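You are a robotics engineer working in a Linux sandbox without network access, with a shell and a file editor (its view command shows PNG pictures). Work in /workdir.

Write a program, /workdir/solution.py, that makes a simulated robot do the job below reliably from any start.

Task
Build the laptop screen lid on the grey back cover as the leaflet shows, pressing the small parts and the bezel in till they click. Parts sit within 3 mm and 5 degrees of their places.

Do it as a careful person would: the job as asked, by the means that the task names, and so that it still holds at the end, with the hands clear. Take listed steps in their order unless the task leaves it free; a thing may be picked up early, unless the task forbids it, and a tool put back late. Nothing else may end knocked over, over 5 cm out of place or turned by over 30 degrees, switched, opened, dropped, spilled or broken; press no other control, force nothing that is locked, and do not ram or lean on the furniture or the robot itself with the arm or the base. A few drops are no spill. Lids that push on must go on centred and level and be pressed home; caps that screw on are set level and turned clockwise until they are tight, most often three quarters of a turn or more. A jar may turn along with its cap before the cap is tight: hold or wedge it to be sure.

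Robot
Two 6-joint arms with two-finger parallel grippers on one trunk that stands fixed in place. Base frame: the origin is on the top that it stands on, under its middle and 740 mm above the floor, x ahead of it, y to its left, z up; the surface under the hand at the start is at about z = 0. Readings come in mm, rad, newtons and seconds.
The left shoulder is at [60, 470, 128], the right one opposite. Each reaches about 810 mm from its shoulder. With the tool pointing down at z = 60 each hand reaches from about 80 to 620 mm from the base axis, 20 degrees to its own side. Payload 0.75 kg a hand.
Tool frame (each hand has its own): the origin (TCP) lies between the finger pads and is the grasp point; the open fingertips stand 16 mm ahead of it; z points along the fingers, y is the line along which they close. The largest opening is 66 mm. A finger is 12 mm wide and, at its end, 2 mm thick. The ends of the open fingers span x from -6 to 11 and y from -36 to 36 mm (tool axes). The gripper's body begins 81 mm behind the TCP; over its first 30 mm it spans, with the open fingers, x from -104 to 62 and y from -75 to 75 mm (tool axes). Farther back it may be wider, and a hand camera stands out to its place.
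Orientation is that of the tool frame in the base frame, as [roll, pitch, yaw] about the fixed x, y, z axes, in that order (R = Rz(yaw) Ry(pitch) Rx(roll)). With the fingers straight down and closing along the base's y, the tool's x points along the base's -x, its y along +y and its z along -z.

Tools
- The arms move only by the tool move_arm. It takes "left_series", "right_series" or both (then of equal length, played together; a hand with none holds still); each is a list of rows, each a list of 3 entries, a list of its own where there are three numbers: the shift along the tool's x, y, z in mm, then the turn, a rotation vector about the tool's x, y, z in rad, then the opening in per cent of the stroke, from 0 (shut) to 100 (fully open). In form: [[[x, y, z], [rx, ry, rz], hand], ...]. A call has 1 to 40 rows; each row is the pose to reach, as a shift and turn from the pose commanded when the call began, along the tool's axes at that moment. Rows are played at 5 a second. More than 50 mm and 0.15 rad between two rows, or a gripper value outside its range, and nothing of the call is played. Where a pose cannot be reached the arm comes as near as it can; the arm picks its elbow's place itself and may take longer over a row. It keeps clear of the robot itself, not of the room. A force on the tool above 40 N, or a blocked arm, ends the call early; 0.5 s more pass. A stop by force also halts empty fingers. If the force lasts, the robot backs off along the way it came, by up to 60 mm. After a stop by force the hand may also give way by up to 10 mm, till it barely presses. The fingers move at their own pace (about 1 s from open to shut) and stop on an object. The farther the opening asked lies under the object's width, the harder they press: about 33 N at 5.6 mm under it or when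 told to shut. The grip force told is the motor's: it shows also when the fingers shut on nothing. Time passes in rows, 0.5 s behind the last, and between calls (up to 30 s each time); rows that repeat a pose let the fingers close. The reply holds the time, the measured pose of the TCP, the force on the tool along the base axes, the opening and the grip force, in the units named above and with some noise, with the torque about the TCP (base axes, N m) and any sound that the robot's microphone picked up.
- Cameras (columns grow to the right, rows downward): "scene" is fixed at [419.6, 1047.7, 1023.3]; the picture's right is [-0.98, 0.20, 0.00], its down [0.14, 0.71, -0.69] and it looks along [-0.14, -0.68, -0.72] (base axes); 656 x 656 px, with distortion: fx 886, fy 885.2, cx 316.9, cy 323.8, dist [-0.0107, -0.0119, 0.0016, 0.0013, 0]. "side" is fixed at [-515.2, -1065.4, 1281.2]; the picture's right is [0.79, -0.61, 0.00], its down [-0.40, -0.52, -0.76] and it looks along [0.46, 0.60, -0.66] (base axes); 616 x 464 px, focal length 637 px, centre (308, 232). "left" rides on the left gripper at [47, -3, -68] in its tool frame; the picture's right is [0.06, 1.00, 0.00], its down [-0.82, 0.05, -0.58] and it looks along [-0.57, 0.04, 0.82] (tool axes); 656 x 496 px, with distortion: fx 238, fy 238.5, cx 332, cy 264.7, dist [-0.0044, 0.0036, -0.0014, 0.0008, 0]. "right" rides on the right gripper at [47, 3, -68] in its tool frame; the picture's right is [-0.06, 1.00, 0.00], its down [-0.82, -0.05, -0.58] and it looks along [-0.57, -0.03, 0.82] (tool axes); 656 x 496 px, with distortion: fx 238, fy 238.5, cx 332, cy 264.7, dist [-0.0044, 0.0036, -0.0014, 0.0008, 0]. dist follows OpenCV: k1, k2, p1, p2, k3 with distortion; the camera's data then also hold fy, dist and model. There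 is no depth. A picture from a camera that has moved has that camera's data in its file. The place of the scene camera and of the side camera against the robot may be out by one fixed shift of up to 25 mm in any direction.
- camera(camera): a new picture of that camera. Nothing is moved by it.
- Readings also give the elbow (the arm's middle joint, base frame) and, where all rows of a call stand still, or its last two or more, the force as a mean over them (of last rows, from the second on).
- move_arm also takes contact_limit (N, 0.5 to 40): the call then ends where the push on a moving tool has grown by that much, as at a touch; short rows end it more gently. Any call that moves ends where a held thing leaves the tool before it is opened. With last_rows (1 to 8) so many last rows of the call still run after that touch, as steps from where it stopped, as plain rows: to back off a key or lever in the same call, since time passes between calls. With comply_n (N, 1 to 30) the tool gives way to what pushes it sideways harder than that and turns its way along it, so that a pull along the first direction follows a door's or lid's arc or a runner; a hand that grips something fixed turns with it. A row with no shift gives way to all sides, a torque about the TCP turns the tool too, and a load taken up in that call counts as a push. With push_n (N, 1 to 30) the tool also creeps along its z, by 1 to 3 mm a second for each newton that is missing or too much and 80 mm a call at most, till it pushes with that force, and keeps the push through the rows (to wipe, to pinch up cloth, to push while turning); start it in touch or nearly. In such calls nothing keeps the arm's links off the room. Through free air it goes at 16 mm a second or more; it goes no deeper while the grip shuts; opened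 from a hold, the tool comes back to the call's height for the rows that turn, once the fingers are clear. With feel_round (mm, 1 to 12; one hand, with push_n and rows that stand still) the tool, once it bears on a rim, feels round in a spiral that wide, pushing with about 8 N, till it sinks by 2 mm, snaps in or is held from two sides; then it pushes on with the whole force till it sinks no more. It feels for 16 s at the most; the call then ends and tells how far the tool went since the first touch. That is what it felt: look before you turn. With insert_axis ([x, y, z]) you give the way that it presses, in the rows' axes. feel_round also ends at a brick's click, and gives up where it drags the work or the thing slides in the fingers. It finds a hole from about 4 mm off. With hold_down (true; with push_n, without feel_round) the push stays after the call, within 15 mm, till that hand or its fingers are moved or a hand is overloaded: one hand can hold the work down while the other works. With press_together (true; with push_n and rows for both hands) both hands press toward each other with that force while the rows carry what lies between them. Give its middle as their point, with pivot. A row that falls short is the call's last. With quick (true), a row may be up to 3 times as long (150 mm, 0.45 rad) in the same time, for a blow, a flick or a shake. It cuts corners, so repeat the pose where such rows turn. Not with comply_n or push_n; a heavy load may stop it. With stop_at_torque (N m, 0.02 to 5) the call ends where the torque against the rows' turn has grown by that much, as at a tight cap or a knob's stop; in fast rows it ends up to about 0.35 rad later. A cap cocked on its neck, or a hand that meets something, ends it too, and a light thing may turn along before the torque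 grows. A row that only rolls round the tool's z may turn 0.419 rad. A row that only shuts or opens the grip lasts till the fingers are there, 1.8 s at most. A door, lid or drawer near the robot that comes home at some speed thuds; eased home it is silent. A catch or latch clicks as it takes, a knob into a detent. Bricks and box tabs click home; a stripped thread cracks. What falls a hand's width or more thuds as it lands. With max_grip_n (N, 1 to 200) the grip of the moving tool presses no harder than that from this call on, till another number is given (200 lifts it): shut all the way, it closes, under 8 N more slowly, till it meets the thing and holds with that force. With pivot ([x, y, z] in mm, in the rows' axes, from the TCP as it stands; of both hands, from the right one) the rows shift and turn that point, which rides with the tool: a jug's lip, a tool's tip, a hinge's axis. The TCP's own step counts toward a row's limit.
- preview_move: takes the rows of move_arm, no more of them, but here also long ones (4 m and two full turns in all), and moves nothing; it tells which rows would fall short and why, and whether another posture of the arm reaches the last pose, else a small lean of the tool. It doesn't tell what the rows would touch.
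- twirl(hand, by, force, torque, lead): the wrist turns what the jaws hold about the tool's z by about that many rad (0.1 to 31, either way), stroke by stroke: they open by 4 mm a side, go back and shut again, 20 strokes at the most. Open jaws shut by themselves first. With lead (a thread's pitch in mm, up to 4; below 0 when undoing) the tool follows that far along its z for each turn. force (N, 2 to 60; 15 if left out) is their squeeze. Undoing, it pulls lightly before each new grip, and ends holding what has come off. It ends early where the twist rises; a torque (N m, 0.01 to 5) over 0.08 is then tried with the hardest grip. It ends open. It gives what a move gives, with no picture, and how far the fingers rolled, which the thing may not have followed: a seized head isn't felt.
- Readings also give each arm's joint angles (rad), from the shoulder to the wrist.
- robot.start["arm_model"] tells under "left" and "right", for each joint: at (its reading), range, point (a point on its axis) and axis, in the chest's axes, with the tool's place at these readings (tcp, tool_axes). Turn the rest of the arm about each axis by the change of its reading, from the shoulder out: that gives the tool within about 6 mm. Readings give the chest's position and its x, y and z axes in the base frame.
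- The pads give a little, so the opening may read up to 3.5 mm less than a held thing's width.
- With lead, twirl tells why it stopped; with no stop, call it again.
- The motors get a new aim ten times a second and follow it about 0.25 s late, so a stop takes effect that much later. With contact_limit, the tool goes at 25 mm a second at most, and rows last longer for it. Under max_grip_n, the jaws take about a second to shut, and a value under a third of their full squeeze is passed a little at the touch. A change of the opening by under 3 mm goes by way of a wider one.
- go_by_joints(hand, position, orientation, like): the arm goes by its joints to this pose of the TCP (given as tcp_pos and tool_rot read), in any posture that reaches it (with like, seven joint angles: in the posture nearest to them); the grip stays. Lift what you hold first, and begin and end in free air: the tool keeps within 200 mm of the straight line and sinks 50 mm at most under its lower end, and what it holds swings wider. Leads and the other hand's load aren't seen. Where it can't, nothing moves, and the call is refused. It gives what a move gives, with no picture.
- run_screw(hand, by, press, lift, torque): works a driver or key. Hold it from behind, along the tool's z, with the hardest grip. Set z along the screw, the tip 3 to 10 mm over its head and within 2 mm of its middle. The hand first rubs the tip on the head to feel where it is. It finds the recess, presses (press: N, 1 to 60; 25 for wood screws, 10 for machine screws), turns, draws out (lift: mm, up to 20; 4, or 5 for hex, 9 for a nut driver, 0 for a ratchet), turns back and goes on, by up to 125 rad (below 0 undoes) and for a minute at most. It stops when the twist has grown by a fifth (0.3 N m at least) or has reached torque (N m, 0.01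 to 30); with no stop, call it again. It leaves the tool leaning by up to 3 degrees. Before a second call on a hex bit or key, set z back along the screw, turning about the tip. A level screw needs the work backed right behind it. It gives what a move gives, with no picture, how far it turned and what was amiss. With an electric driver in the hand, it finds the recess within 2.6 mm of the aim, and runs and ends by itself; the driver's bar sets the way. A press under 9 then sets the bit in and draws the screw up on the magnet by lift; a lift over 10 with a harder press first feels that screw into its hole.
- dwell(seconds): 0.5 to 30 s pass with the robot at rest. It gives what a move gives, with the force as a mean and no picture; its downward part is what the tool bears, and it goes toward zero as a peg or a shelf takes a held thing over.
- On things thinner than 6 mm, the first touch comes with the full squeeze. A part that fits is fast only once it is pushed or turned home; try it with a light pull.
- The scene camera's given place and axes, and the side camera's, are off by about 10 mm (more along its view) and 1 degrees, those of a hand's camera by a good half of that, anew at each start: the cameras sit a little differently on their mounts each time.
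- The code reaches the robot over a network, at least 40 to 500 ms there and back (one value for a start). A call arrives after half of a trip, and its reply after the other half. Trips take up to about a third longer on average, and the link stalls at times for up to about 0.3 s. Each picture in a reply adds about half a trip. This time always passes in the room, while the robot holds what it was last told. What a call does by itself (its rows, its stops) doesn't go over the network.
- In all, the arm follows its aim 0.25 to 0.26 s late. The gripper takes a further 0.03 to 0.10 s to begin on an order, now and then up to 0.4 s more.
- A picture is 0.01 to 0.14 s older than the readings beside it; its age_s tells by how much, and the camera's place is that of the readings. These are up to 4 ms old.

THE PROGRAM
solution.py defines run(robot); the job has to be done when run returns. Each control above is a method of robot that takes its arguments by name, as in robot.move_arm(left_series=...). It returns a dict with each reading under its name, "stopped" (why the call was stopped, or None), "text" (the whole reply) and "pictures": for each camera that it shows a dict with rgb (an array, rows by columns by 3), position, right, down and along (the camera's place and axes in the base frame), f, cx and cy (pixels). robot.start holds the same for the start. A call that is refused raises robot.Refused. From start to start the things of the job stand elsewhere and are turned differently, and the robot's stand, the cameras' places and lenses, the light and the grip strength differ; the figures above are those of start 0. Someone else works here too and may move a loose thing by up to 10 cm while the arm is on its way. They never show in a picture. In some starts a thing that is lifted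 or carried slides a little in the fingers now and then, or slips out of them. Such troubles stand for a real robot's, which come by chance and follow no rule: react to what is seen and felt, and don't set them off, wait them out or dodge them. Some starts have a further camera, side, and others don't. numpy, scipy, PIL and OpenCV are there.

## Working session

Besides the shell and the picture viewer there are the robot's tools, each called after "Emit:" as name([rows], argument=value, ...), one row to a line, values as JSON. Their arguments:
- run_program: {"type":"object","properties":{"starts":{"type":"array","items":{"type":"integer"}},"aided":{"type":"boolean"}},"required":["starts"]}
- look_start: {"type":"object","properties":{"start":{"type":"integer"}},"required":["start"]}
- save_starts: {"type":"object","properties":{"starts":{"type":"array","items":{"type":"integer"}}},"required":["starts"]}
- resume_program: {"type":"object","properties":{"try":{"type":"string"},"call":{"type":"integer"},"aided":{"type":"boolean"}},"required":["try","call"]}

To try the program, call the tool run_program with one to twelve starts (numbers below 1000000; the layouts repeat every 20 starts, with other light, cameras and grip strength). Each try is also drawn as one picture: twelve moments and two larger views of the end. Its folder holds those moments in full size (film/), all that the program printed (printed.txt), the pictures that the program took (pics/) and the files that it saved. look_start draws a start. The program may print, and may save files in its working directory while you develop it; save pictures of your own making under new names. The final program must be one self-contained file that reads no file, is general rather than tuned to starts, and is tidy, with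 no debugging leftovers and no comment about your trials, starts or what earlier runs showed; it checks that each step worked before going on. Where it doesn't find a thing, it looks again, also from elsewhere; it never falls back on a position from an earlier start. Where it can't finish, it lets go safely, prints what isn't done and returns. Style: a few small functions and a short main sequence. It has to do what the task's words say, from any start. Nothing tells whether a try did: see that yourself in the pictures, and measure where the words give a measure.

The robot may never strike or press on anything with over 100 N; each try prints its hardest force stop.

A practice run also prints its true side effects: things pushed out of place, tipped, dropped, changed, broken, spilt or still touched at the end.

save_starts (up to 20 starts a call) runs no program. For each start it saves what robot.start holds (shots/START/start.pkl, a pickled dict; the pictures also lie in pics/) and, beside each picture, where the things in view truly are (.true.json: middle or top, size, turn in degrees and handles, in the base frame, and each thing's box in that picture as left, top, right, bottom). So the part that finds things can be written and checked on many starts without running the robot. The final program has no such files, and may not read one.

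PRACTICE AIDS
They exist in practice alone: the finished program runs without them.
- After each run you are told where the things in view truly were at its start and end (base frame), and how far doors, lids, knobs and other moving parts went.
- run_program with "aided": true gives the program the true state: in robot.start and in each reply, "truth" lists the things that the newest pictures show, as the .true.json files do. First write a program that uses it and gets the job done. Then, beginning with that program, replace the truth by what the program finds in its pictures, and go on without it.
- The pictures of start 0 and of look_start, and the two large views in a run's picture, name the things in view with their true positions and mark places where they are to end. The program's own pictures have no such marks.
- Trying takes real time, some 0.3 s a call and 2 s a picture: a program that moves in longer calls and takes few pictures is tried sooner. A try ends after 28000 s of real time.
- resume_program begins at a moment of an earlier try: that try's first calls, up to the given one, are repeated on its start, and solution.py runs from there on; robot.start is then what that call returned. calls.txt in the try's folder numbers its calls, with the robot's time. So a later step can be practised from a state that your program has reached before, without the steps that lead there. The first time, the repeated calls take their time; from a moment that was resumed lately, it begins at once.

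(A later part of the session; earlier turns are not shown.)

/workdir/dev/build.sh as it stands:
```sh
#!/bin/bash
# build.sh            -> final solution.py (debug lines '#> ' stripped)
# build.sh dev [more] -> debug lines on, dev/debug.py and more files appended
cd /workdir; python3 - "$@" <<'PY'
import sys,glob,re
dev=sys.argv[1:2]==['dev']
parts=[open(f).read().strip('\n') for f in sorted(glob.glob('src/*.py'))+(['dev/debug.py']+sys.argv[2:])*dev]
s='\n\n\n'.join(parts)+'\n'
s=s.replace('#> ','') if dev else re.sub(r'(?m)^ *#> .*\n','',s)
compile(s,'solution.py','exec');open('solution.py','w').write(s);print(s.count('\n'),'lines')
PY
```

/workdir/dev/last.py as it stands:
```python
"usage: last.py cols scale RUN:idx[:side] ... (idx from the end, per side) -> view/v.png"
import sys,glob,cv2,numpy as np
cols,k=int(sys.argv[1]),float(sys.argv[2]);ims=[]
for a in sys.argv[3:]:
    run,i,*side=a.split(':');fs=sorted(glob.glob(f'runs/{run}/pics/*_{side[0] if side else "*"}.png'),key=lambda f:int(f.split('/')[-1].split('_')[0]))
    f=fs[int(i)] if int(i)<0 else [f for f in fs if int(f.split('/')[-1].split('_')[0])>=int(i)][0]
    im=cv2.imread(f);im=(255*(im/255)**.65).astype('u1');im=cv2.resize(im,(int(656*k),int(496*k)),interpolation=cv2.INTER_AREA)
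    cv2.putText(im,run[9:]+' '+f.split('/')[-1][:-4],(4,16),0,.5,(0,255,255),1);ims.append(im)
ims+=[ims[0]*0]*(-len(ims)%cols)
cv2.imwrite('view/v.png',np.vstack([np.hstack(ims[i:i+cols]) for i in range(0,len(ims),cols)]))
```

View /workdir/view/v.png

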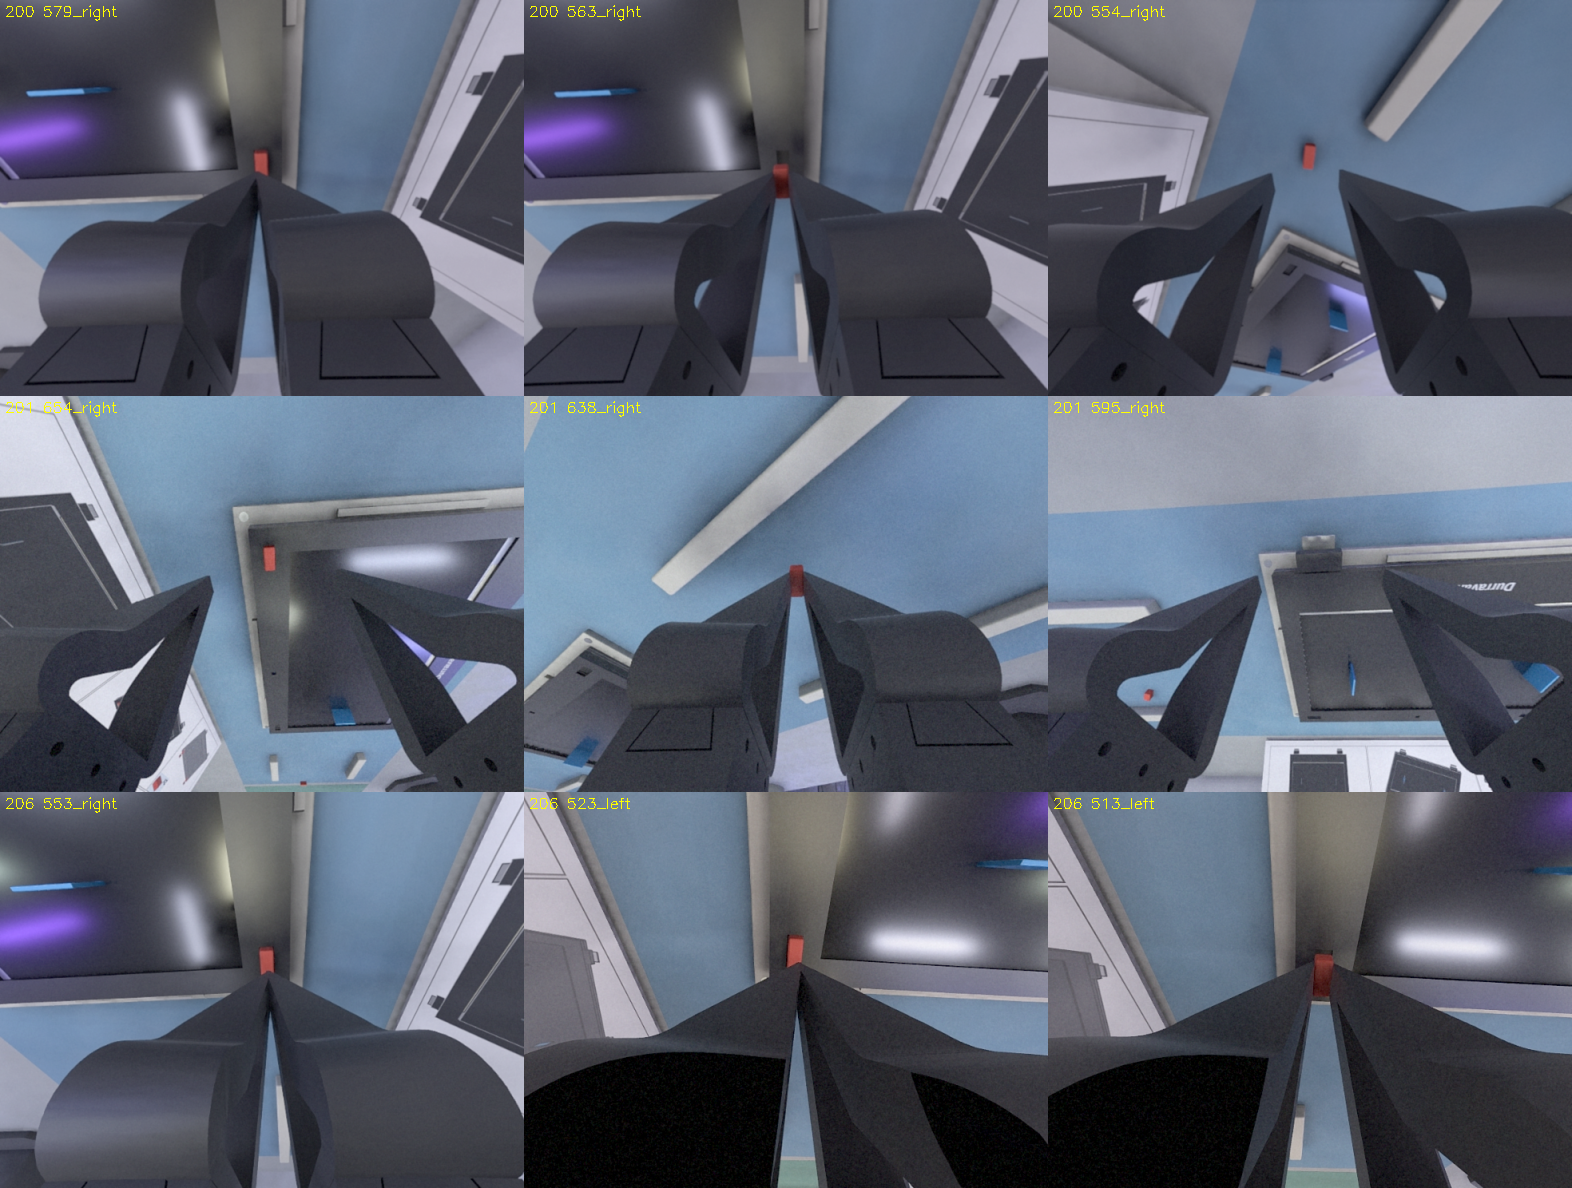

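```bash
cd /workdir; ls runs/035_start207/pics/*.png | sed 's/.*\///; s/.png//; s/_left/L/; s/_right/R/' | sort -n | sed -n 36,110p | tr '\n' ' '
```

```text
088L 098L 109L 111L 114L 121L 125L 129L 136L 139L 145L 149R 152R 162R 164R 167R 171R 175R 177R 185R 193R 195R 197R 199R 202R 204R 206R 208R 216R 218R 221R 223R 227R 231R 233R 238R 243R 250R 253R 256R 260R 262R 266R 272R 276L 280L 283L 285L 289L 297L 299L 307R 310R 315R 317R 321R 328R 330R 334R 337R 339R 347R 354R 357R 367L 369L 373L 377L 384L 391L 394R 403R 406R 409R 411R 
```

```bash
cd /workdir && R=035_start207; python3 dev/last.py 4 .6 035_start200:516 $R:149 $R:152 $R:162 $R:167 $R:175 $R:177 $R:185 $R:193 $R:197 $R:199 $R:202 $R:204 $R:206 $R:208 $R:216 $R:218 $R:221 $R:227 $R:233
```

```text
(no output)
```

View /workdir/view/v.png

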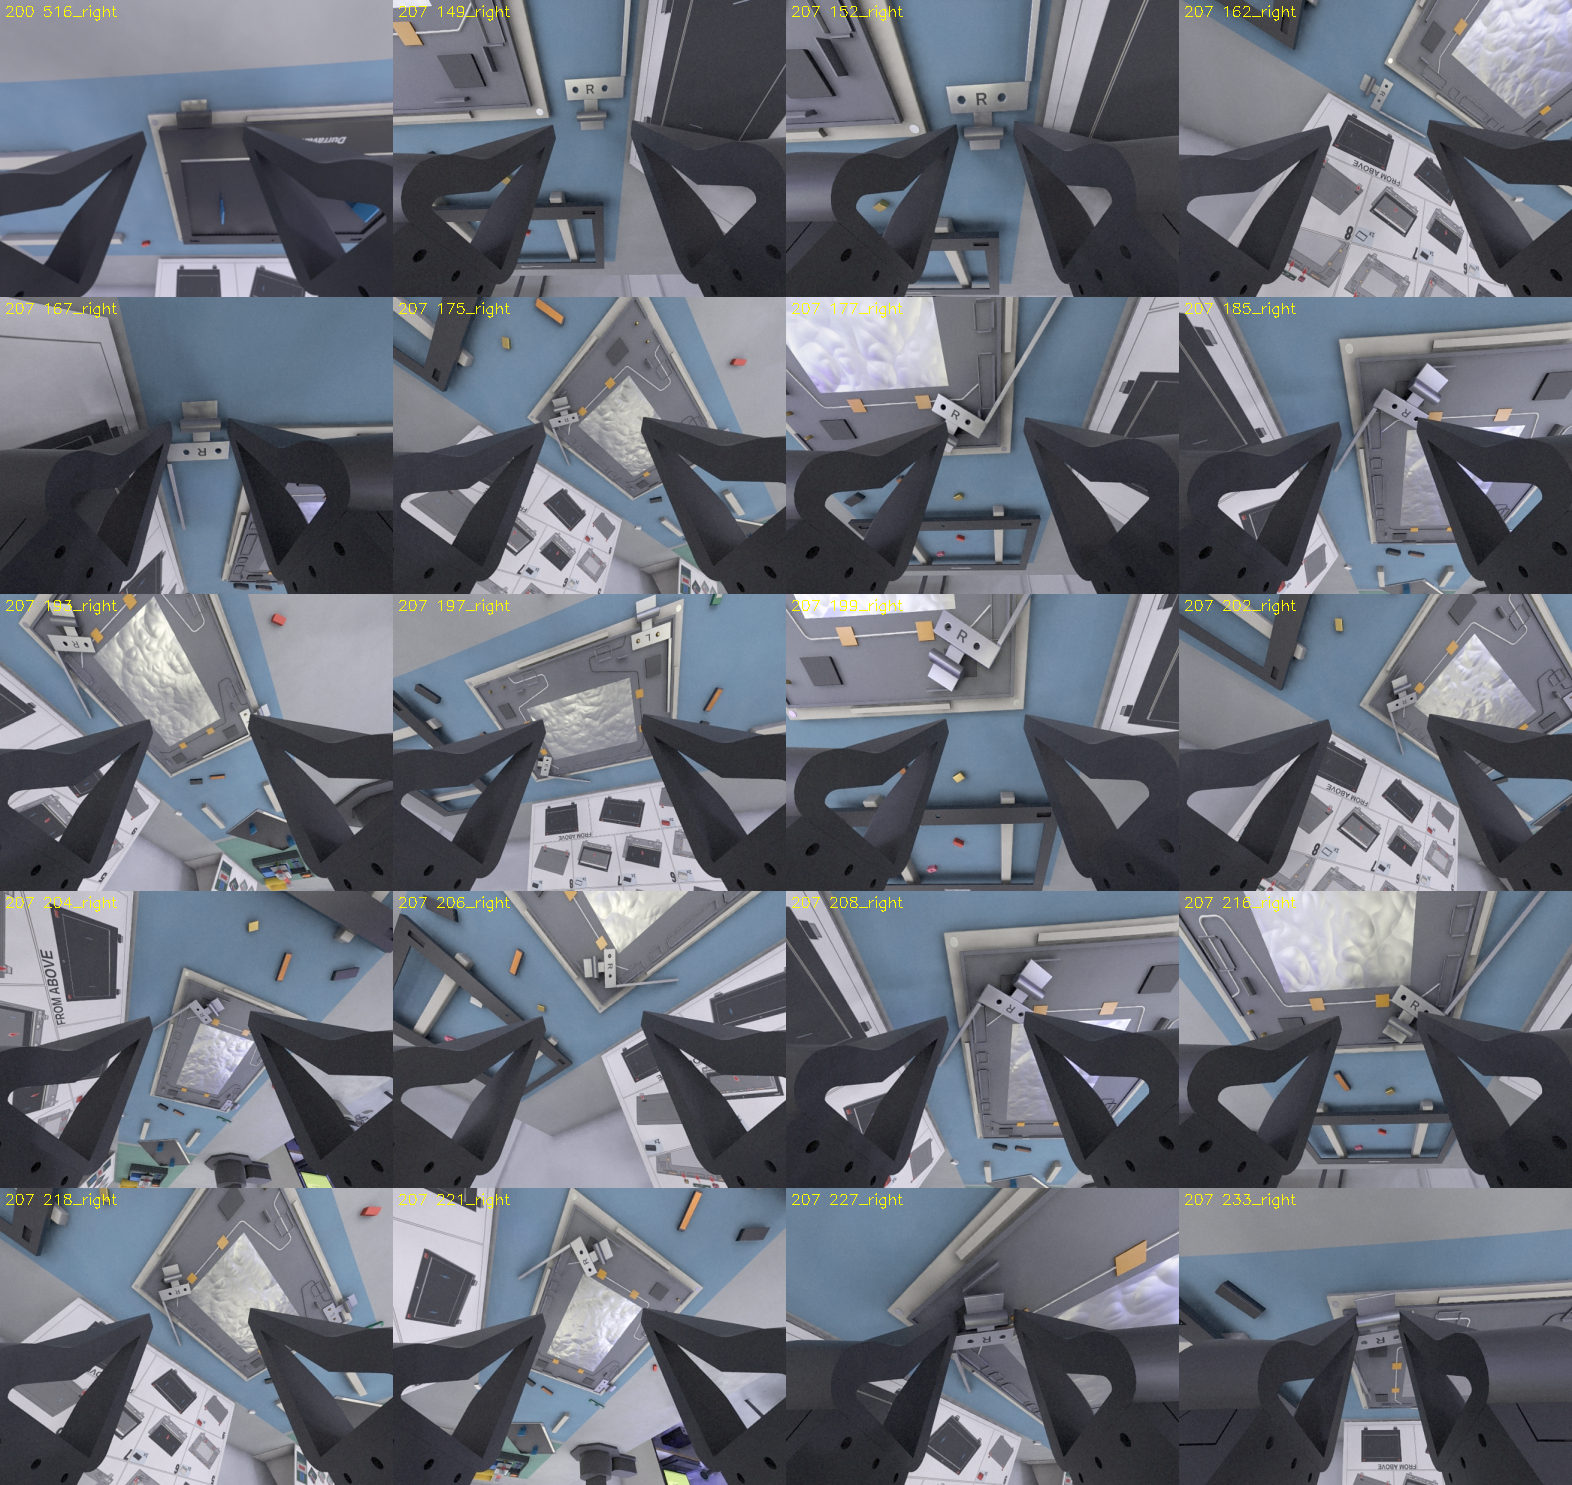

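```bash
cd /workdir && ./dev/build.sh dev
```

```text
2101 lines
```

Emit:
run_program(starts=[201,207,210,212,213,214,215,216,217,218,219,235], aided=true)

```text
start 201: the program ran to its end; ended at 1225 s after 625 calls; force stops 0; side effects: none; picture: runs/036_start201/film.png
truly, at the start (base frame, mm): new display panel middle [312.0, 199.0, 26.0], turned 104.0 degrees; left lid hinge middle [518.0, 51.0, 5.0], turned -180.0 degrees; hinge cap middle [90.0, 27.0, 4.0], turned -48.0 degrees; copper aerial middle [182.0, -108.0, 3.0], turned -94.0 degrees; white wire clip middle [201.0, -33.0, 3.0], turned 65.0 degrees; right lid hinge middle [396.0, -496.0, 5.0], turned -178.0 degrees; hinge cap middle [109.0, -193.0, 4.0], turned 139.0 degrees; copper aerial middle [524.0, -282.0, 3.0], turned -80.0 degrees; white wire clip middle [142.0, 61.0, 3.0], turned -39.0 degrees; green webcam board middle [486.0, 215.0, 3.0], turned 42.0 degrees; gold lid catch middle [195.0, -198.0, 3.0], turned -16.0 degrees; new black bezel middle [378.0, -415.0, 17.0], turned 0.0 degrees; red bumper middle [392.0, 425.0, 4.0], turned 2.0 degrees; red bumper middle [424.0, -386.0, 4.0], turned 148.0 degrees; grey back cover middle [363.0, -50.0, 11.0], turned -90.0 degrees; screen lid leaflet middle [649.0, -50.0, 133.0], turned -90.0 degrees
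truly, at the end (base frame, mm): new display panel middle [366.0, -51.0, 23.0], turned -90.0 degrees; left lid hinge middle [309.0, 65.0, 14.0], turned -91.0 degrees; hinge cap middle [253.0, 62.0, 16.0], turned -91.0 degrees; copper aerial middle [455.0, -136.0, 12.0], turned 90.0 degrees; white wire clip middle [275.0, 5.0, 12.0], turned 90.0 degrees; right lid hinge middle [309.0, -166.0, 14.0], turned -90.0 degrees; copper aerial middle [455.0, 34.0, 12.0], turned -90.0 degrees; white wire clip middle [274.0, -105.0, 12.0], turned -90.0 degrees; green webcam board middle [455.0, -51.0, 12.0], turned -91.0 degrees; gold lid catch middle [455.0, -97.0, 12.0], turned 90.0 degrees; new black bezel middle [364.0, -50.0, 14.0], turned -90.0 degrees; red bumper middle [453.0, 76.0, 18.0], turned 90.0 degrees; red bumper middle [454.0, -176.0, 18.0], turned 90.0 degrees; thumb nut middle [388.0, 682.0, 63.0], turned -90.0 degrees; red brace middle [388.0, 750.0, 52.0], turned -90.0 degrees; drive caddy middle [388.0, 750.0, 43.0], turned -90.0 degrees

start 207: the program ran to its end; ended at 1009 s after 513 calls; force stops 0; side effects: none; picture: runs/036_start207/film.png
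truly, at the start (base frame, mm): new display panel middle [319.0, -16.0, 25.0], turned -19.0 degrees; left lid hinge middle [518.0, 51.0, 5.0], turned -180.0 degrees; hinge cap middle [432.0, 149.0, 4.0], turned 154.0 degrees; copper aerial middle [382.0, 161.0, 3.0], turned 157.0 degrees; white wire clip middle [544.0, 233.0, 3.0], turned 124.0 degrees; right lid hinge middle [518.0, -150.0, 5.0], turned 0.0 degrees; hinge cap middle [251.0, -279.0, 4.0], turned -150.0 degrees; copper aerial middle [340.0, -255.0, 3.0], turned -74.0 degrees; white wire clip middle [332.0, -356.0, 3.0], turned 18.0 degrees; green webcam board middle [239.0, 148.0, 3.0], turned -14.0 degrees; pink microphone middle [334.0, -471.0, 3.0], turned 24.0 degrees; gold lid catch middle [407.0, -279.0, 3.0], turned -148.0 degrees; new black bezel middle [378.0, -415.0, 17.0], turned 0.0 degrees; red bumper middle [390.0, -400.0, 4.0], turned -38.0 degrees; grey back cover middle [363.0, -50.0, 11.0], turned -90.0 degrees; screen lid leaflet middle [649.0, -50.0, 133.0], turned -90.0 degrees
truly, at the end (base frame, mm): new display panel middle [367.0, -50.0, 23.0], turned -90.0 degrees; left lid hinge middle [309.0, 66.0, 14.0], turned -90.0 degrees; hinge cap middle [253.0, 62.0, 16.0], turned 90.0 degrees; copper aerial middle [455.0, 35.0, 12.0], turned -90.0 degrees; right lid hinge middle [309.0, -166.0, 14.0], turned -90.0 degrees; hinge cap middle [253.0, -162.0, 16.0], turned 90.0 degrees; copper aerial middle [455.0, -135.0, 12.0], turned -90.0 degrees; white wire clip middle [275.0, 5.0, 12.0], turned -90.0 degrees; green webcam board middle [455.0, -50.0, 12.0], turned -90.0 degrees; new black bezel middle [363.0, -50.0, 14.0], turned -90.0 degrees; red bumper middle [454.0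, 76.0, 18.0], turned -90.0 degrees; red bumper middle [453.0, -176.0, 18.0], turned -90.0 degrees; thumb nut middle [388.0, 682.0, 63.0], turned -90.0 degrees; red brace middle [388.0, 750.0, 52.0], turned -90.0 degrees; drive caddy middle [388.0, 750.0, 43.0], turned -90.0 degrees; blue air duct middle [411.0, 750.0, 27.0], turned -90.0 degrees
the left arm was stopped: stopped in row 38 (left hand): the held thing left the tool; the commanded pose is now the measured one

start 210: the program ran to its end; ended at 1033 s after 553 calls; force stops 0; side effects: none; picture: runs/036_start210/film.png
truly, at the start (base frame, mm): new display panel middle [321.0, 162.0, 26.0], turned 127.0 degrees; left lid hinge middle [518.0, 150.0, 5.0], turned -180.0 degrees; hinge cap middle [169.0, 69.0, 4.0], turned 61.0 degrees; copper aerial middle [156.0, 181.0, 3.0], turned 165.0 degrees; white wire clip middle [528.0, 368.0, 3.0], turned 163.0 degrees; right lid hinge middle [518.0, -50.0, 5.0], turned 0.0 degrees; hinge cap middle [146.0, 7.0, 4.0], turned -10.0 degrees; copper aerial middle [416.0, -272.0, 3.0], turned 137.0 degrees; white wire clip middle [211.0, 88.0, 3.0], turned -135.0 degrees; green webcam board middle [188.0, 282.0, 3.0], turned 178.0 degrees; pink microphone middle [296.0, -145.0, 3.0], turned -104.0 degrees; gold lid catch middle [206.0, -129.0, 3.0], turned -169.0 degrees; new black bezel middle [378.0, -315.0, 17.0], turned 0.0 degrees; red bumper middle [83.0, 91.0, 4.0], turned -104.0 degrees; red bumper middle [180.0, -98.0, 4.0], turned -66.0 degrees; grey back cover middle [363.0, 50.0, 11.0], turned -90.0 degrees
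truly, at the end (base frame, mm): new display panel middle [366.0, 50.0, 23.0], turned -89.0 degrees; left lid hinge middle [307.0, 165.0, 14.0], turned -90.0 degrees; hinge cap middle [253.0, -63.0, 16.0], turned -90.0 degrees; copper aerial middle [453.0, 136.0, 12.0], turned 91.0 degrees; white wire clip middle [274.0, 104.0, 12.0], turned 90.0 degrees; right lid hinge middle [310.0, -66.0, 14.0], turned -90.0 degrees; hinge cap middle [252.0, 161.0, 16.0], turned -89.0 degrees; copper aerial middle [455.0, -34.0, 12.0], turned -90.0 degrees; white wire clip middle [274.0, -6.0, 12.0], turned -90.0 degrees; green webcam board middle [454.0, 51.0, 12.0], turned 91.0 degrees; pink microphone middle [454.0, 97.0, 12.0], turned -88.0 degrees; gold lid catch middle [455.0, 5.0, 12.0], turned -90.0 degrees; new black bezel middle [363.0, 50.0, 14.0], turned -90.0 degrees; red bumper middle [452.0, 176.0, 18.0], turned 90.0 degrees; red bumper middle [454.0, -76.0, 18.0], turned 90.0 degrees; thumb nut middle [388.0, 782.0, 63.0], turned -90.0 degrees
the right arm was stopped: stopped in row 14 (right hand): the held thing left the tool; the commanded pose is now the measured one
the bezel is not in the fingers as it should be
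the left arm was stopped: stopped in row 5 (left hand): the held thing left the tool; the commanded pose is now the measured one

start 212: the program ran to its end; ended at 1125 s after 569 calls; force stops 0; side effects: none; picture: runs/036_start212/film.png
truly, at the start (base frame, mm): new display panel middle [321.0, 421.0, 24.0], turned 140.0 degrees; left lid hinge middle [141.0, 69.0, 5.0], turned -152.0 degrees; hinge cap middle [393.0, 225.0, 4.0], turned -178.0 degrees; copper aerial middle [295.0, 210.0, 3.0], turned 111.0 degrees; white wire clip middle [389.0, 327.0, 3.0], turned -139.0 degrees; right lid hinge middle [518.0, -100.0, 5.0], turned 0.0 degrees; hinge cap middle [404.0, -288.0, 4.0], turned 80.0 degrees; copper aerial middle [147.0, -87.0, 3.0], turned -112.0 degrees; white wire clip middle [193.0, -69.0, 3.0], turned -25.0 degrees; green webcam board middle [533.0, 273.0, 3.0], turned -100.0 degrees; pink microphone middle [355.0, -296.0, 3.0], turned -18.0 degrees; gold lid catch middle [315.0, -231.0, 3.0], turned 161.0 degrees; new black bezel middle [378.0, -365.0, 17.0], turned 0.0 degrees; red bumper middle [245.0, 178.0, 4.0], turned -149.0 degrees; red bumper middle [346.0, -219.0, 4.0], turned 40.0 degrees; grey back cover middle [363.0, 0.0, 11.0], turned -90.0 degrees
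truly, at the end (base frame, mm): new display panel middle [367.0, 0.0, 23.0], turned -90.0 degrees; left lid hinge middle [309.0, 115.0, 14.0], turned -90.0 degrees; hinge cap middle [253.0, 112.0, 16.0], turned 90.0 degrees; copper aerial middle [455.0, 85.0, 12.0], turned 90.0 degrees; right lid hinge middle [309.0, -116.0, 14.0], turned -90.0 degrees; hinge cap middle [253.0, -112.0, 16.0], turned -90.0 degrees; copper aerial middle [455.0, -85.0, 12.0], turned 90.0 degrees; white wire clip middle [275.0, 55.0, 12.0], turned 91.0 degrees; green webcam board middle [455.0, 0.0, 12.0], turned -90.0 degrees; new black bezel middle [364.0, 0.0, 14.0], turned -90.0 degrees; red bumper middle [453.0, 126.0, 18.0], turned 90.0 degrees; red bumper middle [454.0, -126.0, 18.0], turned -90.0 degrees; thumb nut middle [388.0, 732.0, 63.0], turned -90.0 degrees; red brace middle [388.0, 800.0, 52.0], turned -90.0 degrees; drive caddy middle [388.0, 800.0, 43.0], turned -90.0 degrees; blue air duct middle [410.0, 800.0, 27.0], turned -90.0 degrees
the microphone is not where it was seen
the clip is not where it was seen

start 213: the program ran to its end; ended at 3948 s after 1992 calls; force stops 0; side effects: none; picture: runs/036_start213/film.png
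truly, at the start (base frame, mm): new display panel middle [326.0, -20.0, 25.0], turned 43.0 degrees; left lid hinge middle [468.0, 50.0, 5.0], turned -180.0 degrees; hinge cap middle [490.0, 319.0, 4.0], turned 136.0 degrees; copper aerial middle [323.0, 175.0, 3.0], turned 149.0 degrees; white wire clip middle [366.0, 244.0, 3.0], turned -83.0 degrees; right lid hinge middle [468.0, -150.0, 5.0], turned 0.0 degrees; hinge cap middle [278.0, -263.0, 4.0], turned -62.0 degrees; copper aerial middle [522.0, -313.0, 3.0], turned 117.0 degrees; white wire clip middle [418.0, -237.0, 3.0], turned -156.0 degrees; green webcam board middle [423.0, 182.0, 3.0], turned -176.0 degrees; pink microphone middle [137.0, -145.0, 3.0], turned -177.0 degrees; gold lid catch middle [338.0, -440.0, 3.0], turned -89.0 degrees; new black bezel middle [327.0, -423.0, 17.0], turned 0.0 degrees; red bumper middle [83.0, 22.0, 4.0], turned 94.0 degrees; red bumper middle [435.0, -279.0, 4.0], turned 168.0 degrees; grey back cover middle [313.0, -50.0, 11.0], turned -90.0 degrees
truly, at the end (base frame, mm): new display panel middle [317.0, -50.0, 23.0], turned -90.0 degrees; left lid hinge middle [258.0, 65.0, 14.0], turned -90.0 degrees; hinge cap middle [202.0, 61.0, 16.0], turned 90.0 degrees; white wire clip middle [224.0, 4.0, 12.0], turned 90.0 degrees; right lid hinge middle [259.0, -166.0, 14.0], turned -90.0 degrees; hinge cap middle [203.0, -163.0, 16.0], turned -89.0 degrees; green webcam board middle [404.0, -50.0, 12.0], turned 90.0 degrees; new black bezel middle [313.0, -50.0, 14.0], turned -90.0 degrees; red bumper middle [404.0, -176.0, 18.0], turned 90.0 degrees; thumb nut middle [338.0, 682.0, 63.0], turned -90.0 degrees; red brace middle [338.0, 750.0, 52.0], turned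 -90.0 degrees; drive caddy middle [338.0, 750.0, 43.0], turned -90.0 degrees; blue air duct middle [361.0, 750.0, 27.0], turned -90.0 degrees; open computer case middle [338.0, 750.0, 32.0], turned -90.0 degrees; thumb nut middle [338.0, 818.0, 63.0], turned -90.0 degrees; mini computer leaflet middle [599.0, 750.0, 133.0], turned -90.0 degrees
the bumper is not where it was seen
no bumper was found
no bumper was found
no bumper was found
no bumper was found
no bumper was found
no bumper was found
no bumper was found
no bumper was found
no bumper was found
no bumper was found
no bumper was found
no bumper was found
no bumper was found
no bumper was found
no bumper was found
no bumper was found
no bumper was found
no bumper was found
the bumper could not be fitted
not fitted: bumper

start 214: the program ran to its end; ended at 991 s after 520 calls; force stops 0; side effects: none; picture: runs/036_start214/film.png
truly, at the start (base frame, mm): new display panel middle [364.0, -11.0, 27.0], turned 46.0 degrees; left lid hinge middle [518.0, 0.0, 5.0], turned -180.0 degrees; hinge cap middle [183.0, 148.0, 4.0], turned -40.0 degrees; copper aerial middle [417.0, 309.0, 3.0], turned 74.0 degrees; white wire clip middle [210.0, 44.0, 3.0], turned -75.0 degrees; right lid hinge middle [518.0, -200.0, 5.0], turned 0.0 degrees; hinge cap middle [184.0, -109.0, 4.0], turned -81.0 degrees; copper aerial middle [181.0, -221.0, 3.0], turned -104.0 degrees; white wire clip middle [449.0, -312.0, 3.0], turned -107.0 degrees; green webcam board middle [141.0, 48.0, 3.0], turned 59.0 degrees; pink microphone middle [213.0, -269.0, 3.0], turned 35.0 degrees; gold lid catch middle [380.0, -317.0, 3.0], turned -86.0 degrees; new black bezel middle [378.0, -465.0, 17.0], turned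 0.0 degrees; red bumper middle [364.0, 237.0, 4.0], turned 117.0 degrees; red bumper middle [553.0, -371.0, 4.0], turned -143.0 degrees; grey back cover middle [363.0, -100.0, 11.0], turned -90.0 degrees
truly, at the end (base frame, mm): new display panel middle [367.0, -101.0, 23.0], turned -90.0 degrees; left lid hinge middle [309.0, 16.0, 14.0], turned -90.0 degrees; hinge cap middle [252.0, -212.0, 16.0], turned -90.0 degrees; copper aerial middle [455.0, -16.0, 12.0], turned -90.0 degrees; white wire clip middle [274.0, -155.0, 12.0], turned -90.0 degrees; right lid hinge middle [308.0, -216.0, 14.0], turned -90.0 degrees; hinge cap middle [253.0, 12.0, 16.0], turned -90.0 degrees; copper aerial middle [454.0, -186.0, 12.0], turned 89.0 degrees; white wire clip middle [275.0, -45.0, 12.0], turned 90.0 degrees; green webcam board middle [455.0, -101.0, 12.0], turned -90.0 degrees; pink microphone middle [455.0, -55.0, 12.0], turned -91.0 degrees; gold lid catch middle [454.0, -147.0, 12.0], turned -90.0 degrees; new black bezel middle [363.0, -100.0, 14.0], turned -90.0 degrees; red bumper middle [454.0, 25.0, 18.0], turned -90.0 degrees; red bumper middle [453.0, -227.0, 18.0], turned 90.0 degrees; thumb nut middle [388.0, 632.0, 63.0], turned -90.0 degrees
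the aerial is not where it was seen
the right arm was stopped: stopped in row 40 (right hand): the held thing left the tool; the commanded pose is now the measured one

start 215: the program ran to its end; ended at 1354 s after 645 calls; force stops 0; side effects: none; picture: runs/036_start215/film.png
truly, at the start (base frame, mm): new display panel middle [247.0, 241.0, 23.0], turned -125.0 degrees; left lid hinge middle [518.0, 1.0, 5.0], turned -180.0 degrees; hinge cap middle [278.0, 122.0, 4.0], turned -90.0 degrees; copper aerial middle [417.0, 152.0, 3.0], turned 85.0 degrees; white wire clip middle [483.0, 100.0, 3.0], turned 42.0 degrees; right lid hinge middle [581.0, -386.0, 5.0], turned 87.0 degrees; hinge cap middle [133.0, -115.0, 4.0], turned 161.0 degrees; copper aerial middle [489.0, -466.0, 3.0], turned 63.0 degrees; white wire clip middle [385.0, -291.0, 3.0], turned 12.0 degrees; green webcam board middle [122.0, 167.0, 3.0], turned -104.0 degrees; pink microphone middle [373.0, -541.0, 3.0], turned -68.0 degrees; gold lid catch middle [109.0, -214.0, 3.0], turned 101.0 degrees; new black bezel middle [378.0, -478.0, 14.0], turned -1.0 degrees; red bumper middle [343.0, -420.0, 4.0], turned -59.0 degrees; grey back cover middle [363.0, -100.0, 11.0], turned -90.0 degrees; screen lid leaflet middle [649.0, -100.0, 133.0], turned -90.0 degrees
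truly, at the end (base frame, mm): new display panel middle [367.0, -100.0, 23.0], turned -90.0 degrees; left lid hinge middle [309.0, 16.0, 14.0], turned -90.0 degrees; copper aerial middle [455.0, -15.0, 12.0], turned -90.0 degrees; white wire clip middle [274.0, -154.0, 12.0], turned -90.0 degrees; right lid hinge middle [308.0, -215.0, 14.0], turned -90.0 degrees; hinge cap middle [253.0, 13.0, 16.0], turned 89.0 degrees; copper aerial middle [454.0, -185.0, 12.0], turned -90.0 degrees; white wire clip middle [274.0, -44.0, 12.0], turned 89.0 degrees; pink microphone middle [455.0, -54.0, 12.0], turned 90.0 degrees; new black bezel middle [363.0, -100.0, 14.0], turned -90.0 degrees; red bumper middle [453.0, 26.0, 18.0], turned 90.0 degrees; red bumper middle [453.0, -226.0, 18.0], turned -90.0 degrees; thumb nut middle [388.0, 632.0, 63.0], turned -90.0 degrees; red brace middle [388.0, 700.0, 52.0], turned -90.0 degrees; drive caddy middle [388.0, 700.0, 43.0], turned -90.0 degrees; blue air duct middle [411.0, 700.0, 27.0], turned -90.0 degrees
the aerial is not where it was seen
the panel does not sit in its seat

start 216: the program ran to its end; ended at 1237 s after 657 calls; force stops 0; side effects: none; picture: runs/036_start216/film.png
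truly, at the start (base frame, mm): new display panel middle [178.0, 244.0, 22.0], turned -129.0 degrees; left lid hinge middle [333.0, 388.0, 5.0], turned 35.0 degrees; hinge cap middle [66.0, 145.0, 4.0], turned 160.0 degrees; copper aerial middle [466.0, 170.0, 3.0], turned 179.0 degrees; right lid hinge middle [468.0, -50.0, 5.0], turned 0.0 degrees; hinge cap middle [327.0, -247.0, 4.0], turned 137.0 degrees; copper aerial middle [50.0, -158.0, 3.0], turned -153.0 degrees; white wire clip middle [384.0, -159.0, 3.0], turned 84.0 degrees; green webcam board middle [453.0, 254.0, 3.0], turned -157.0 degrees; pink microphone middle [355.0, -197.0, 3.0], turned -79.0 degrees; gold lid catch middle [312.0, -158.0, 3.0], turned -71.0 degrees; new black bezel middle [328.0, -315.0, 17.0], turned 0.0 degrees; red bumper middle [52.0, 46.0, 4.0], turned -165.0 degrees; grey back cover middle [313.0, 50.0, 11.0], turned -90.0 degrees; screen lid leaflet middle [599.0, 50.0, 133.0], turned -90.0 degrees
truly, at the end (base frame, mm): new display panel middle [316.0, 51.0, 23.0], turned -90.0 degrees; left lid hinge middle [258.0, 166.0, 14.0], turned -90.0 degrees; hinge cap middle [202.0, 162.0, 16.0], turned 90.0 degrees; copper aerial middle [404.0, 135.0, 12.0], turned 90.0 degrees; right lid hinge middle [259.0, -65.0, 14.0], turned -89.0 degrees; hinge cap middle [203.0, -62.0, 16.0], turned 91.0 degrees; green webcam board middle [404.0, 50.0, 12.0], turned 90.0 degrees; new black bezel middle [313.0, 50.0, 14.0], turned -90.0 degrees; red bumper middle [402.0, 177.0, 18.0], turned 90.0 degrees; red bumper middle [404.0, -75.0, 18.0], turned 90.0 degrees; thumb nut middle [338.0, 782.0, 63.0], turned -90.0 degrees; red brace middle [338.0, 850.0, 52.0], turned -90.0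 degrees; drive caddy middle [338.0, 850.0, 43.0], turned -90.0 degrees; blue air duct middle [361.0, 850.0, 27.0], turned -90.0 degrees; open computer case middle [338.0, 850.0, 32.0], turned -90.0 degrees
the bumper is not where it was seen
the bumper did not click
the bumper did not click

start 217: the program ran to its end; ended at 1134 s after 592 calls; force stops 0; side effects: none; picture: runs/036_start217/film.png
truly, at the start (base frame, mm): new display panel middle [321.0, 230.0, 26.0], turned -156.0 degrees; left lid hinge middle [468.0, 151.0, 5.0], turned -180.0 degrees; hinge cap middle [277.0, 472.0, 4.0], turned -49.0 degrees; copper aerial middle [118.0, -16.0, 3.0], turned 132.0 degrees; white wire clip middle [132.0, 37.0, 3.0], turned 114.0 degrees; right lid hinge middle [544.0, -263.0, 5.0], turned -102.0 degrees; hinge cap middle [312.0, -405.0, 4.0], turned -1.0 degrees; copper aerial middle [302.0, -158.0, 3.0], turned -10.0 degrees; white wire clip middle [459.0, -114.0, 3.0], turned -145.0 degrees; green webcam board middle [361.0, 321.0, 3.0], turned -82.0 degrees; pink microphone middle [81.0, -72.0, 3.0], turned 148.0 degrees; gold lid catch middle [166.0, 11.0, 3.0], turned -148.0 degrees; new black bezel middle [328.0, -315.0, 17.0], turned 0.0 degrees; red bumper middle [137.0, 107.0, 4.0], turned 35.0 degrees; red bumper middle [163.0, -32.0, 4.0], turned 3.0 degrees; grey back cover middle [313.0, 50.0, 11.0], turned -90.0 degrees
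truly, at the end (base frame, mm): new display panel middle [316.0, 51.0, 23.0], turned -90.0 degrees; left lid hinge middle [259.0, 166.0, 14.0], turned -90.0 degrees; hinge cap middle [203.0, 162.0, 16.0], turned -90.0 degrees; copper aerial middle [405.0, 136.0, 12.0], turned 90.0 degrees; white wire clip middle [224.0, 105.0, 12.0], turned 90.0 degrees; right lid hinge middle [259.0, -65.0, 14.0], turned -90.0 degrees; hinge cap middle [203.0, -62.0, 16.0], turned -90.0 degrees; copper aerial middle [405.0, -34.0, 12.0], turned 90.0 degrees; pink microphone middle [405.0, 97.0, 12.0], turned 90.0 degrees; new black bezel middle [314.0, 51.0, 14.0], turned -90.0 degrees; red bumper middle [404.0, -75.0, 18.0], turned -90.0 degrees; red bumper middle [403.0, 177.0, 18.0], turned -90.0 degrees; drive caddy middle [338.0, 850.0, 43.0], turned -90.0 degrees; blue air duct middle [360.0, 850.0, 27.0], turned -90.0 degrees; open computer case middle [338.0, 850.0, 32.0], turned -90.0 degrees

start 218: the program ran to its end; ended at 1148 s after 540 calls; force stops 0; side effects: none; picture: runs/036_start218/film.png
truly, at the start (base frame, mm): new display panel middle [355.0, 74.0, 26.0], turned 15.0 degrees; left lid hinge middle [518.0, 101.0, 5.0], turned -180.0 degrees; hinge cap middle [303.0, 224.0, 4.0], turned 166.0 degrees; copper aerial middle [104.0, -15.0, 3.0], turned -134.0 degrees; white wire clip middle [107.0, 34.0, 3.0], turned -28.0 degrees; right lid hinge middle [455.0, -225.0, 5.0], turned -85.0 degrees; hinge cap middle [249.0, -235.0, 4.0], turned -14.0 degrees; copper aerial middle [347.0, -191.0, 3.0], turned 122.0 degrees; white wire clip middle [391.0, -347.0, 3.0], turned 17.0 degrees; green webcam board middle [428.0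, 234.0, 3.0], turned 169.0 degrees; pink microphone middle [226.0, -67.0, 3.0], turned -33.0 degrees; gold lid catch middle [500.0, -330.0, 3.0], turned 25.0 degrees; new black bezel middle [378.0, -365.0, 17.0], turned 0.0 degrees; red bumper middle [174.0, 173.0, 4.0], turned 42.0 degrees; red bumper middle [197.0, -131.0, 4.0], turned 90.0 degrees; grey back cover middle [363.0, 0.0, 11.0], turned -90.0 degrees
truly, at the end (base frame, mm): new display panel middle [366.0, 0.0, 23.0], turned -90.0 degrees; left lid hinge middle [308.0, 115.0, 14.0], turned -90.0 degrees; hinge cap middle [252.0, 111.0, 16.0], turned 90.0 degrees; copper aerial middle [454.0, 85.0, 12.0], turned -90.0 degrees; white wire clip middle [274.0, 54.0, 12.0], turned -91.0 degrees; right lid hinge middle [309.0, -116.0, 14.0], turned -90.0 degrees; hinge cap middle [253.0, -113.0, 16.0], turned -90.0 degrees; copper aerial middle [455.0, -85.0, 12.0], turned -90.0 degrees; white wire clip middle [274.0, -56.0, 12.0], turned 90.0 degrees; green webcam board middle [454.0, 0.0, 12.0], turned 90.0 degrees; pink microphone middle [454.0, 46.0, 12.0], turned -90.0 degrees; new black bezel middle [363.0, 0.0, 14.0], turned -90.0 degrees; red bumper middle [453.0, 126.0, 18.0], turned -90.0 degrees; red bumper middle [453.0, -126.0, 18.0], turned 90.0 degrees; thumb nut middle [388.0, 732.0, 63.0], turned -90.0 degrees; red brace middle [388.0, 800.0, 52.0], turned -90.0 degrees

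start 219: the program ran to its end; ended at 1144 s after 568 calls; force stops 0; side effects: none; picture: runs/036_start219/film.png
truly, at the start (base frame, mm): new display panel middle [242.0, 154.0, 23.0], turned -45.0 degrees; left lid hinge middle [518.0, 151.0, 5.0], turned -180.0 degrees; hinge cap middle [146.0, 89.0, 4.0], turned -69.0 degrees; copper aerial middle [209.0, 36.0, 3.0], turned -15.0 degrees; white wire clip middle [206.0, -108.0, 3.0], turned -171.0 degrees; right lid hinge middle [517.0, -58.0, 5.0], turned 1.0 degrees; hinge cap middle [343.0, -358.0, 4.0], turned -109.0 degrees; copper aerial middle [279.0, -176.0, 3.0], turned -169.0 degrees; white wire clip middle [402.0, -168.0, 3.0], turned -89.0 degrees; green webcam board middle [310.0, 298.0, 3.0], turned -129.0 degrees; pink microphone middle [233.0, -217.0, 3.0], turned 18.0 degrees; gold lid catch middle [329.0, -258.0, 3.0], turned -147.0 degrees; new black bezel middle [378.0, -315.0, 17.0], turned 0.0 degrees; red bumper middle [572.0, -211.0, 4.0], turned -46.0 degrees; grey back cover middle [363.0, 50.0, 11.0], turned -90.0 degrees; screen lid leaflet middle [649.0, 50.0, 133.0], turned -90.0 degrees
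truly, at the end (base frame, mm): new display panel middle [366.0, 50.0, 23.0], turned -90.0 degrees; left lid hinge middle [309.0, 166.0, 14.0], turned -90.0 degrees; hinge cap middle [253.0, 162.0, 16.0], turned -90.0 degrees; copper aerial middle [455.0, 135.0, 12.0], turned -90.0 degrees; white wire clip middle [274.0, 105.0, 12.0], turned 90.0 degrees; right lid hinge middle [309.0, -66.0, 14.0], turned -90.0 degrees; hinge cap middle [253.0, -62.0, 16.0], turned 90.0 degrees; copper aerial middle [454.0, -35.0, 12.0], turned -91.0 degrees; green webcam board middle [454.0, 50.0, 12.0], turned 90.0 degrees; new black bezel middle [363.0, 50.0, 14.0], turned -90.0 degrees; red bumper middle [453.0, 176.0, 18.0], turned 90.0 degrees; red bumper middle [453.0, -76.0, 18.0], turned -90.0 degrees; thumb nut middle [388.0, 782.0, 63.0], turned -90.0 degrees; red brace middle [388.0, 850.0, 52.0], turned -90.0 degrees; drive caddy middle [388.0, 850.0, 43.0], turned -90.0 degrees; blue air duct middle [410.0, 850.0, 27.0], turned -90.0 degrees
the cap is not where it was seen

start 235: the program ran to its end; ended at 1241 s after 636 calls; force stops 0; side effects: none; picture: runs/036_start235/film.png
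truly, at the start (base frame, mm): new display panel middle [247.0, 241.0, 23.0], turned -125.0 degrees; left lid hinge middle [518.0, 0.0, 5.0], turned -180.0 degrees; hinge cap middle [278.0, 122.0, 4.0], turned -90.0 degrees; copper aerial middle [417.0, 152.0, 3.0], turned 85.0 degrees; white wire clip middle [483.0, 99.0, 3.0], turned 42.0 degrees; right lid hinge middle [581.0, -386.0, 5.0], turned 86.0 degrees; hinge cap middle [133.0, -115.0, 4.0], turned 161.0 degrees; copper aerial middle [489.0, -466.0, 3.0], turned 63.0 degrees; white wire clip middle [385.0, -291.0, 3.0], turned 12.0 degrees; green webcam board middle [122.0, 167.0, 3.0], turned -104.0 degrees; pink microphone middle [373.0, -542.0, 3.0], turned -68.0 degrees; gold lid catch middle [109.0, -214.0, 3.0], turned 101.0 degrees; new black bezel middle [378.0, -478.0, 14.0], turned -1.0 degrees; red bumper middle [343.0, -420.0, 4.0], turned -59.0 degrees; grey back cover middle [363.0, -100.0, 11.0], turned -90.0 degrees; screen lid leaflet middle [649.0, -100.0, 133.0], turned -90.0 degrees
truly, at the end (base frame, mm): new display panel middle [367.0, -100.0, 23.0], turned -90.0 degrees; left lid hinge middle [309.0, 16.0, 14.0], turned -90.0 degrees; hinge cap middle [253.0, -212.0, 16.0], turned -91.0 degrees; copper aerial middle [455.0, -15.0, 12.0], turned -90.0 degrees; white wire clip middle [275.0, -45.0, 12.0], turned -90.0 degrees; right lid hinge middle [309.0, -217.0, 14.0], turned -91.0 degrees; hinge cap middle [253.0, 12.0, 16.0], turned 90.0 degrees; copper aerial middle [455.0, -185.0, 12.0], turned -90.0 degrees; white wire clip middle [275.0, -155.0, 12.0], turned -90.0 degrees; green webcam board middle [455.0, -100.0, 12.0], turned -90.0 degrees; new black bezel middle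 [364.0, -100.0, 14.0], turned -90.0 degrees; red bumper middle [454.0, 26.0, 18.0], turned 90.0 degrees; red bumper middle [453.0, -226.0, 18.0], turned -90.0 degrees; thumb nut middle [388.0, 632.0, 63.0], turned -90.0 degrees; red brace middle [388.0, 700.0, 52.0], turned -90.0 degrees; drive caddy middle [388.0, 700.0, 43.0], turned -90.0 degrees
the aerial is not where it was seen
```

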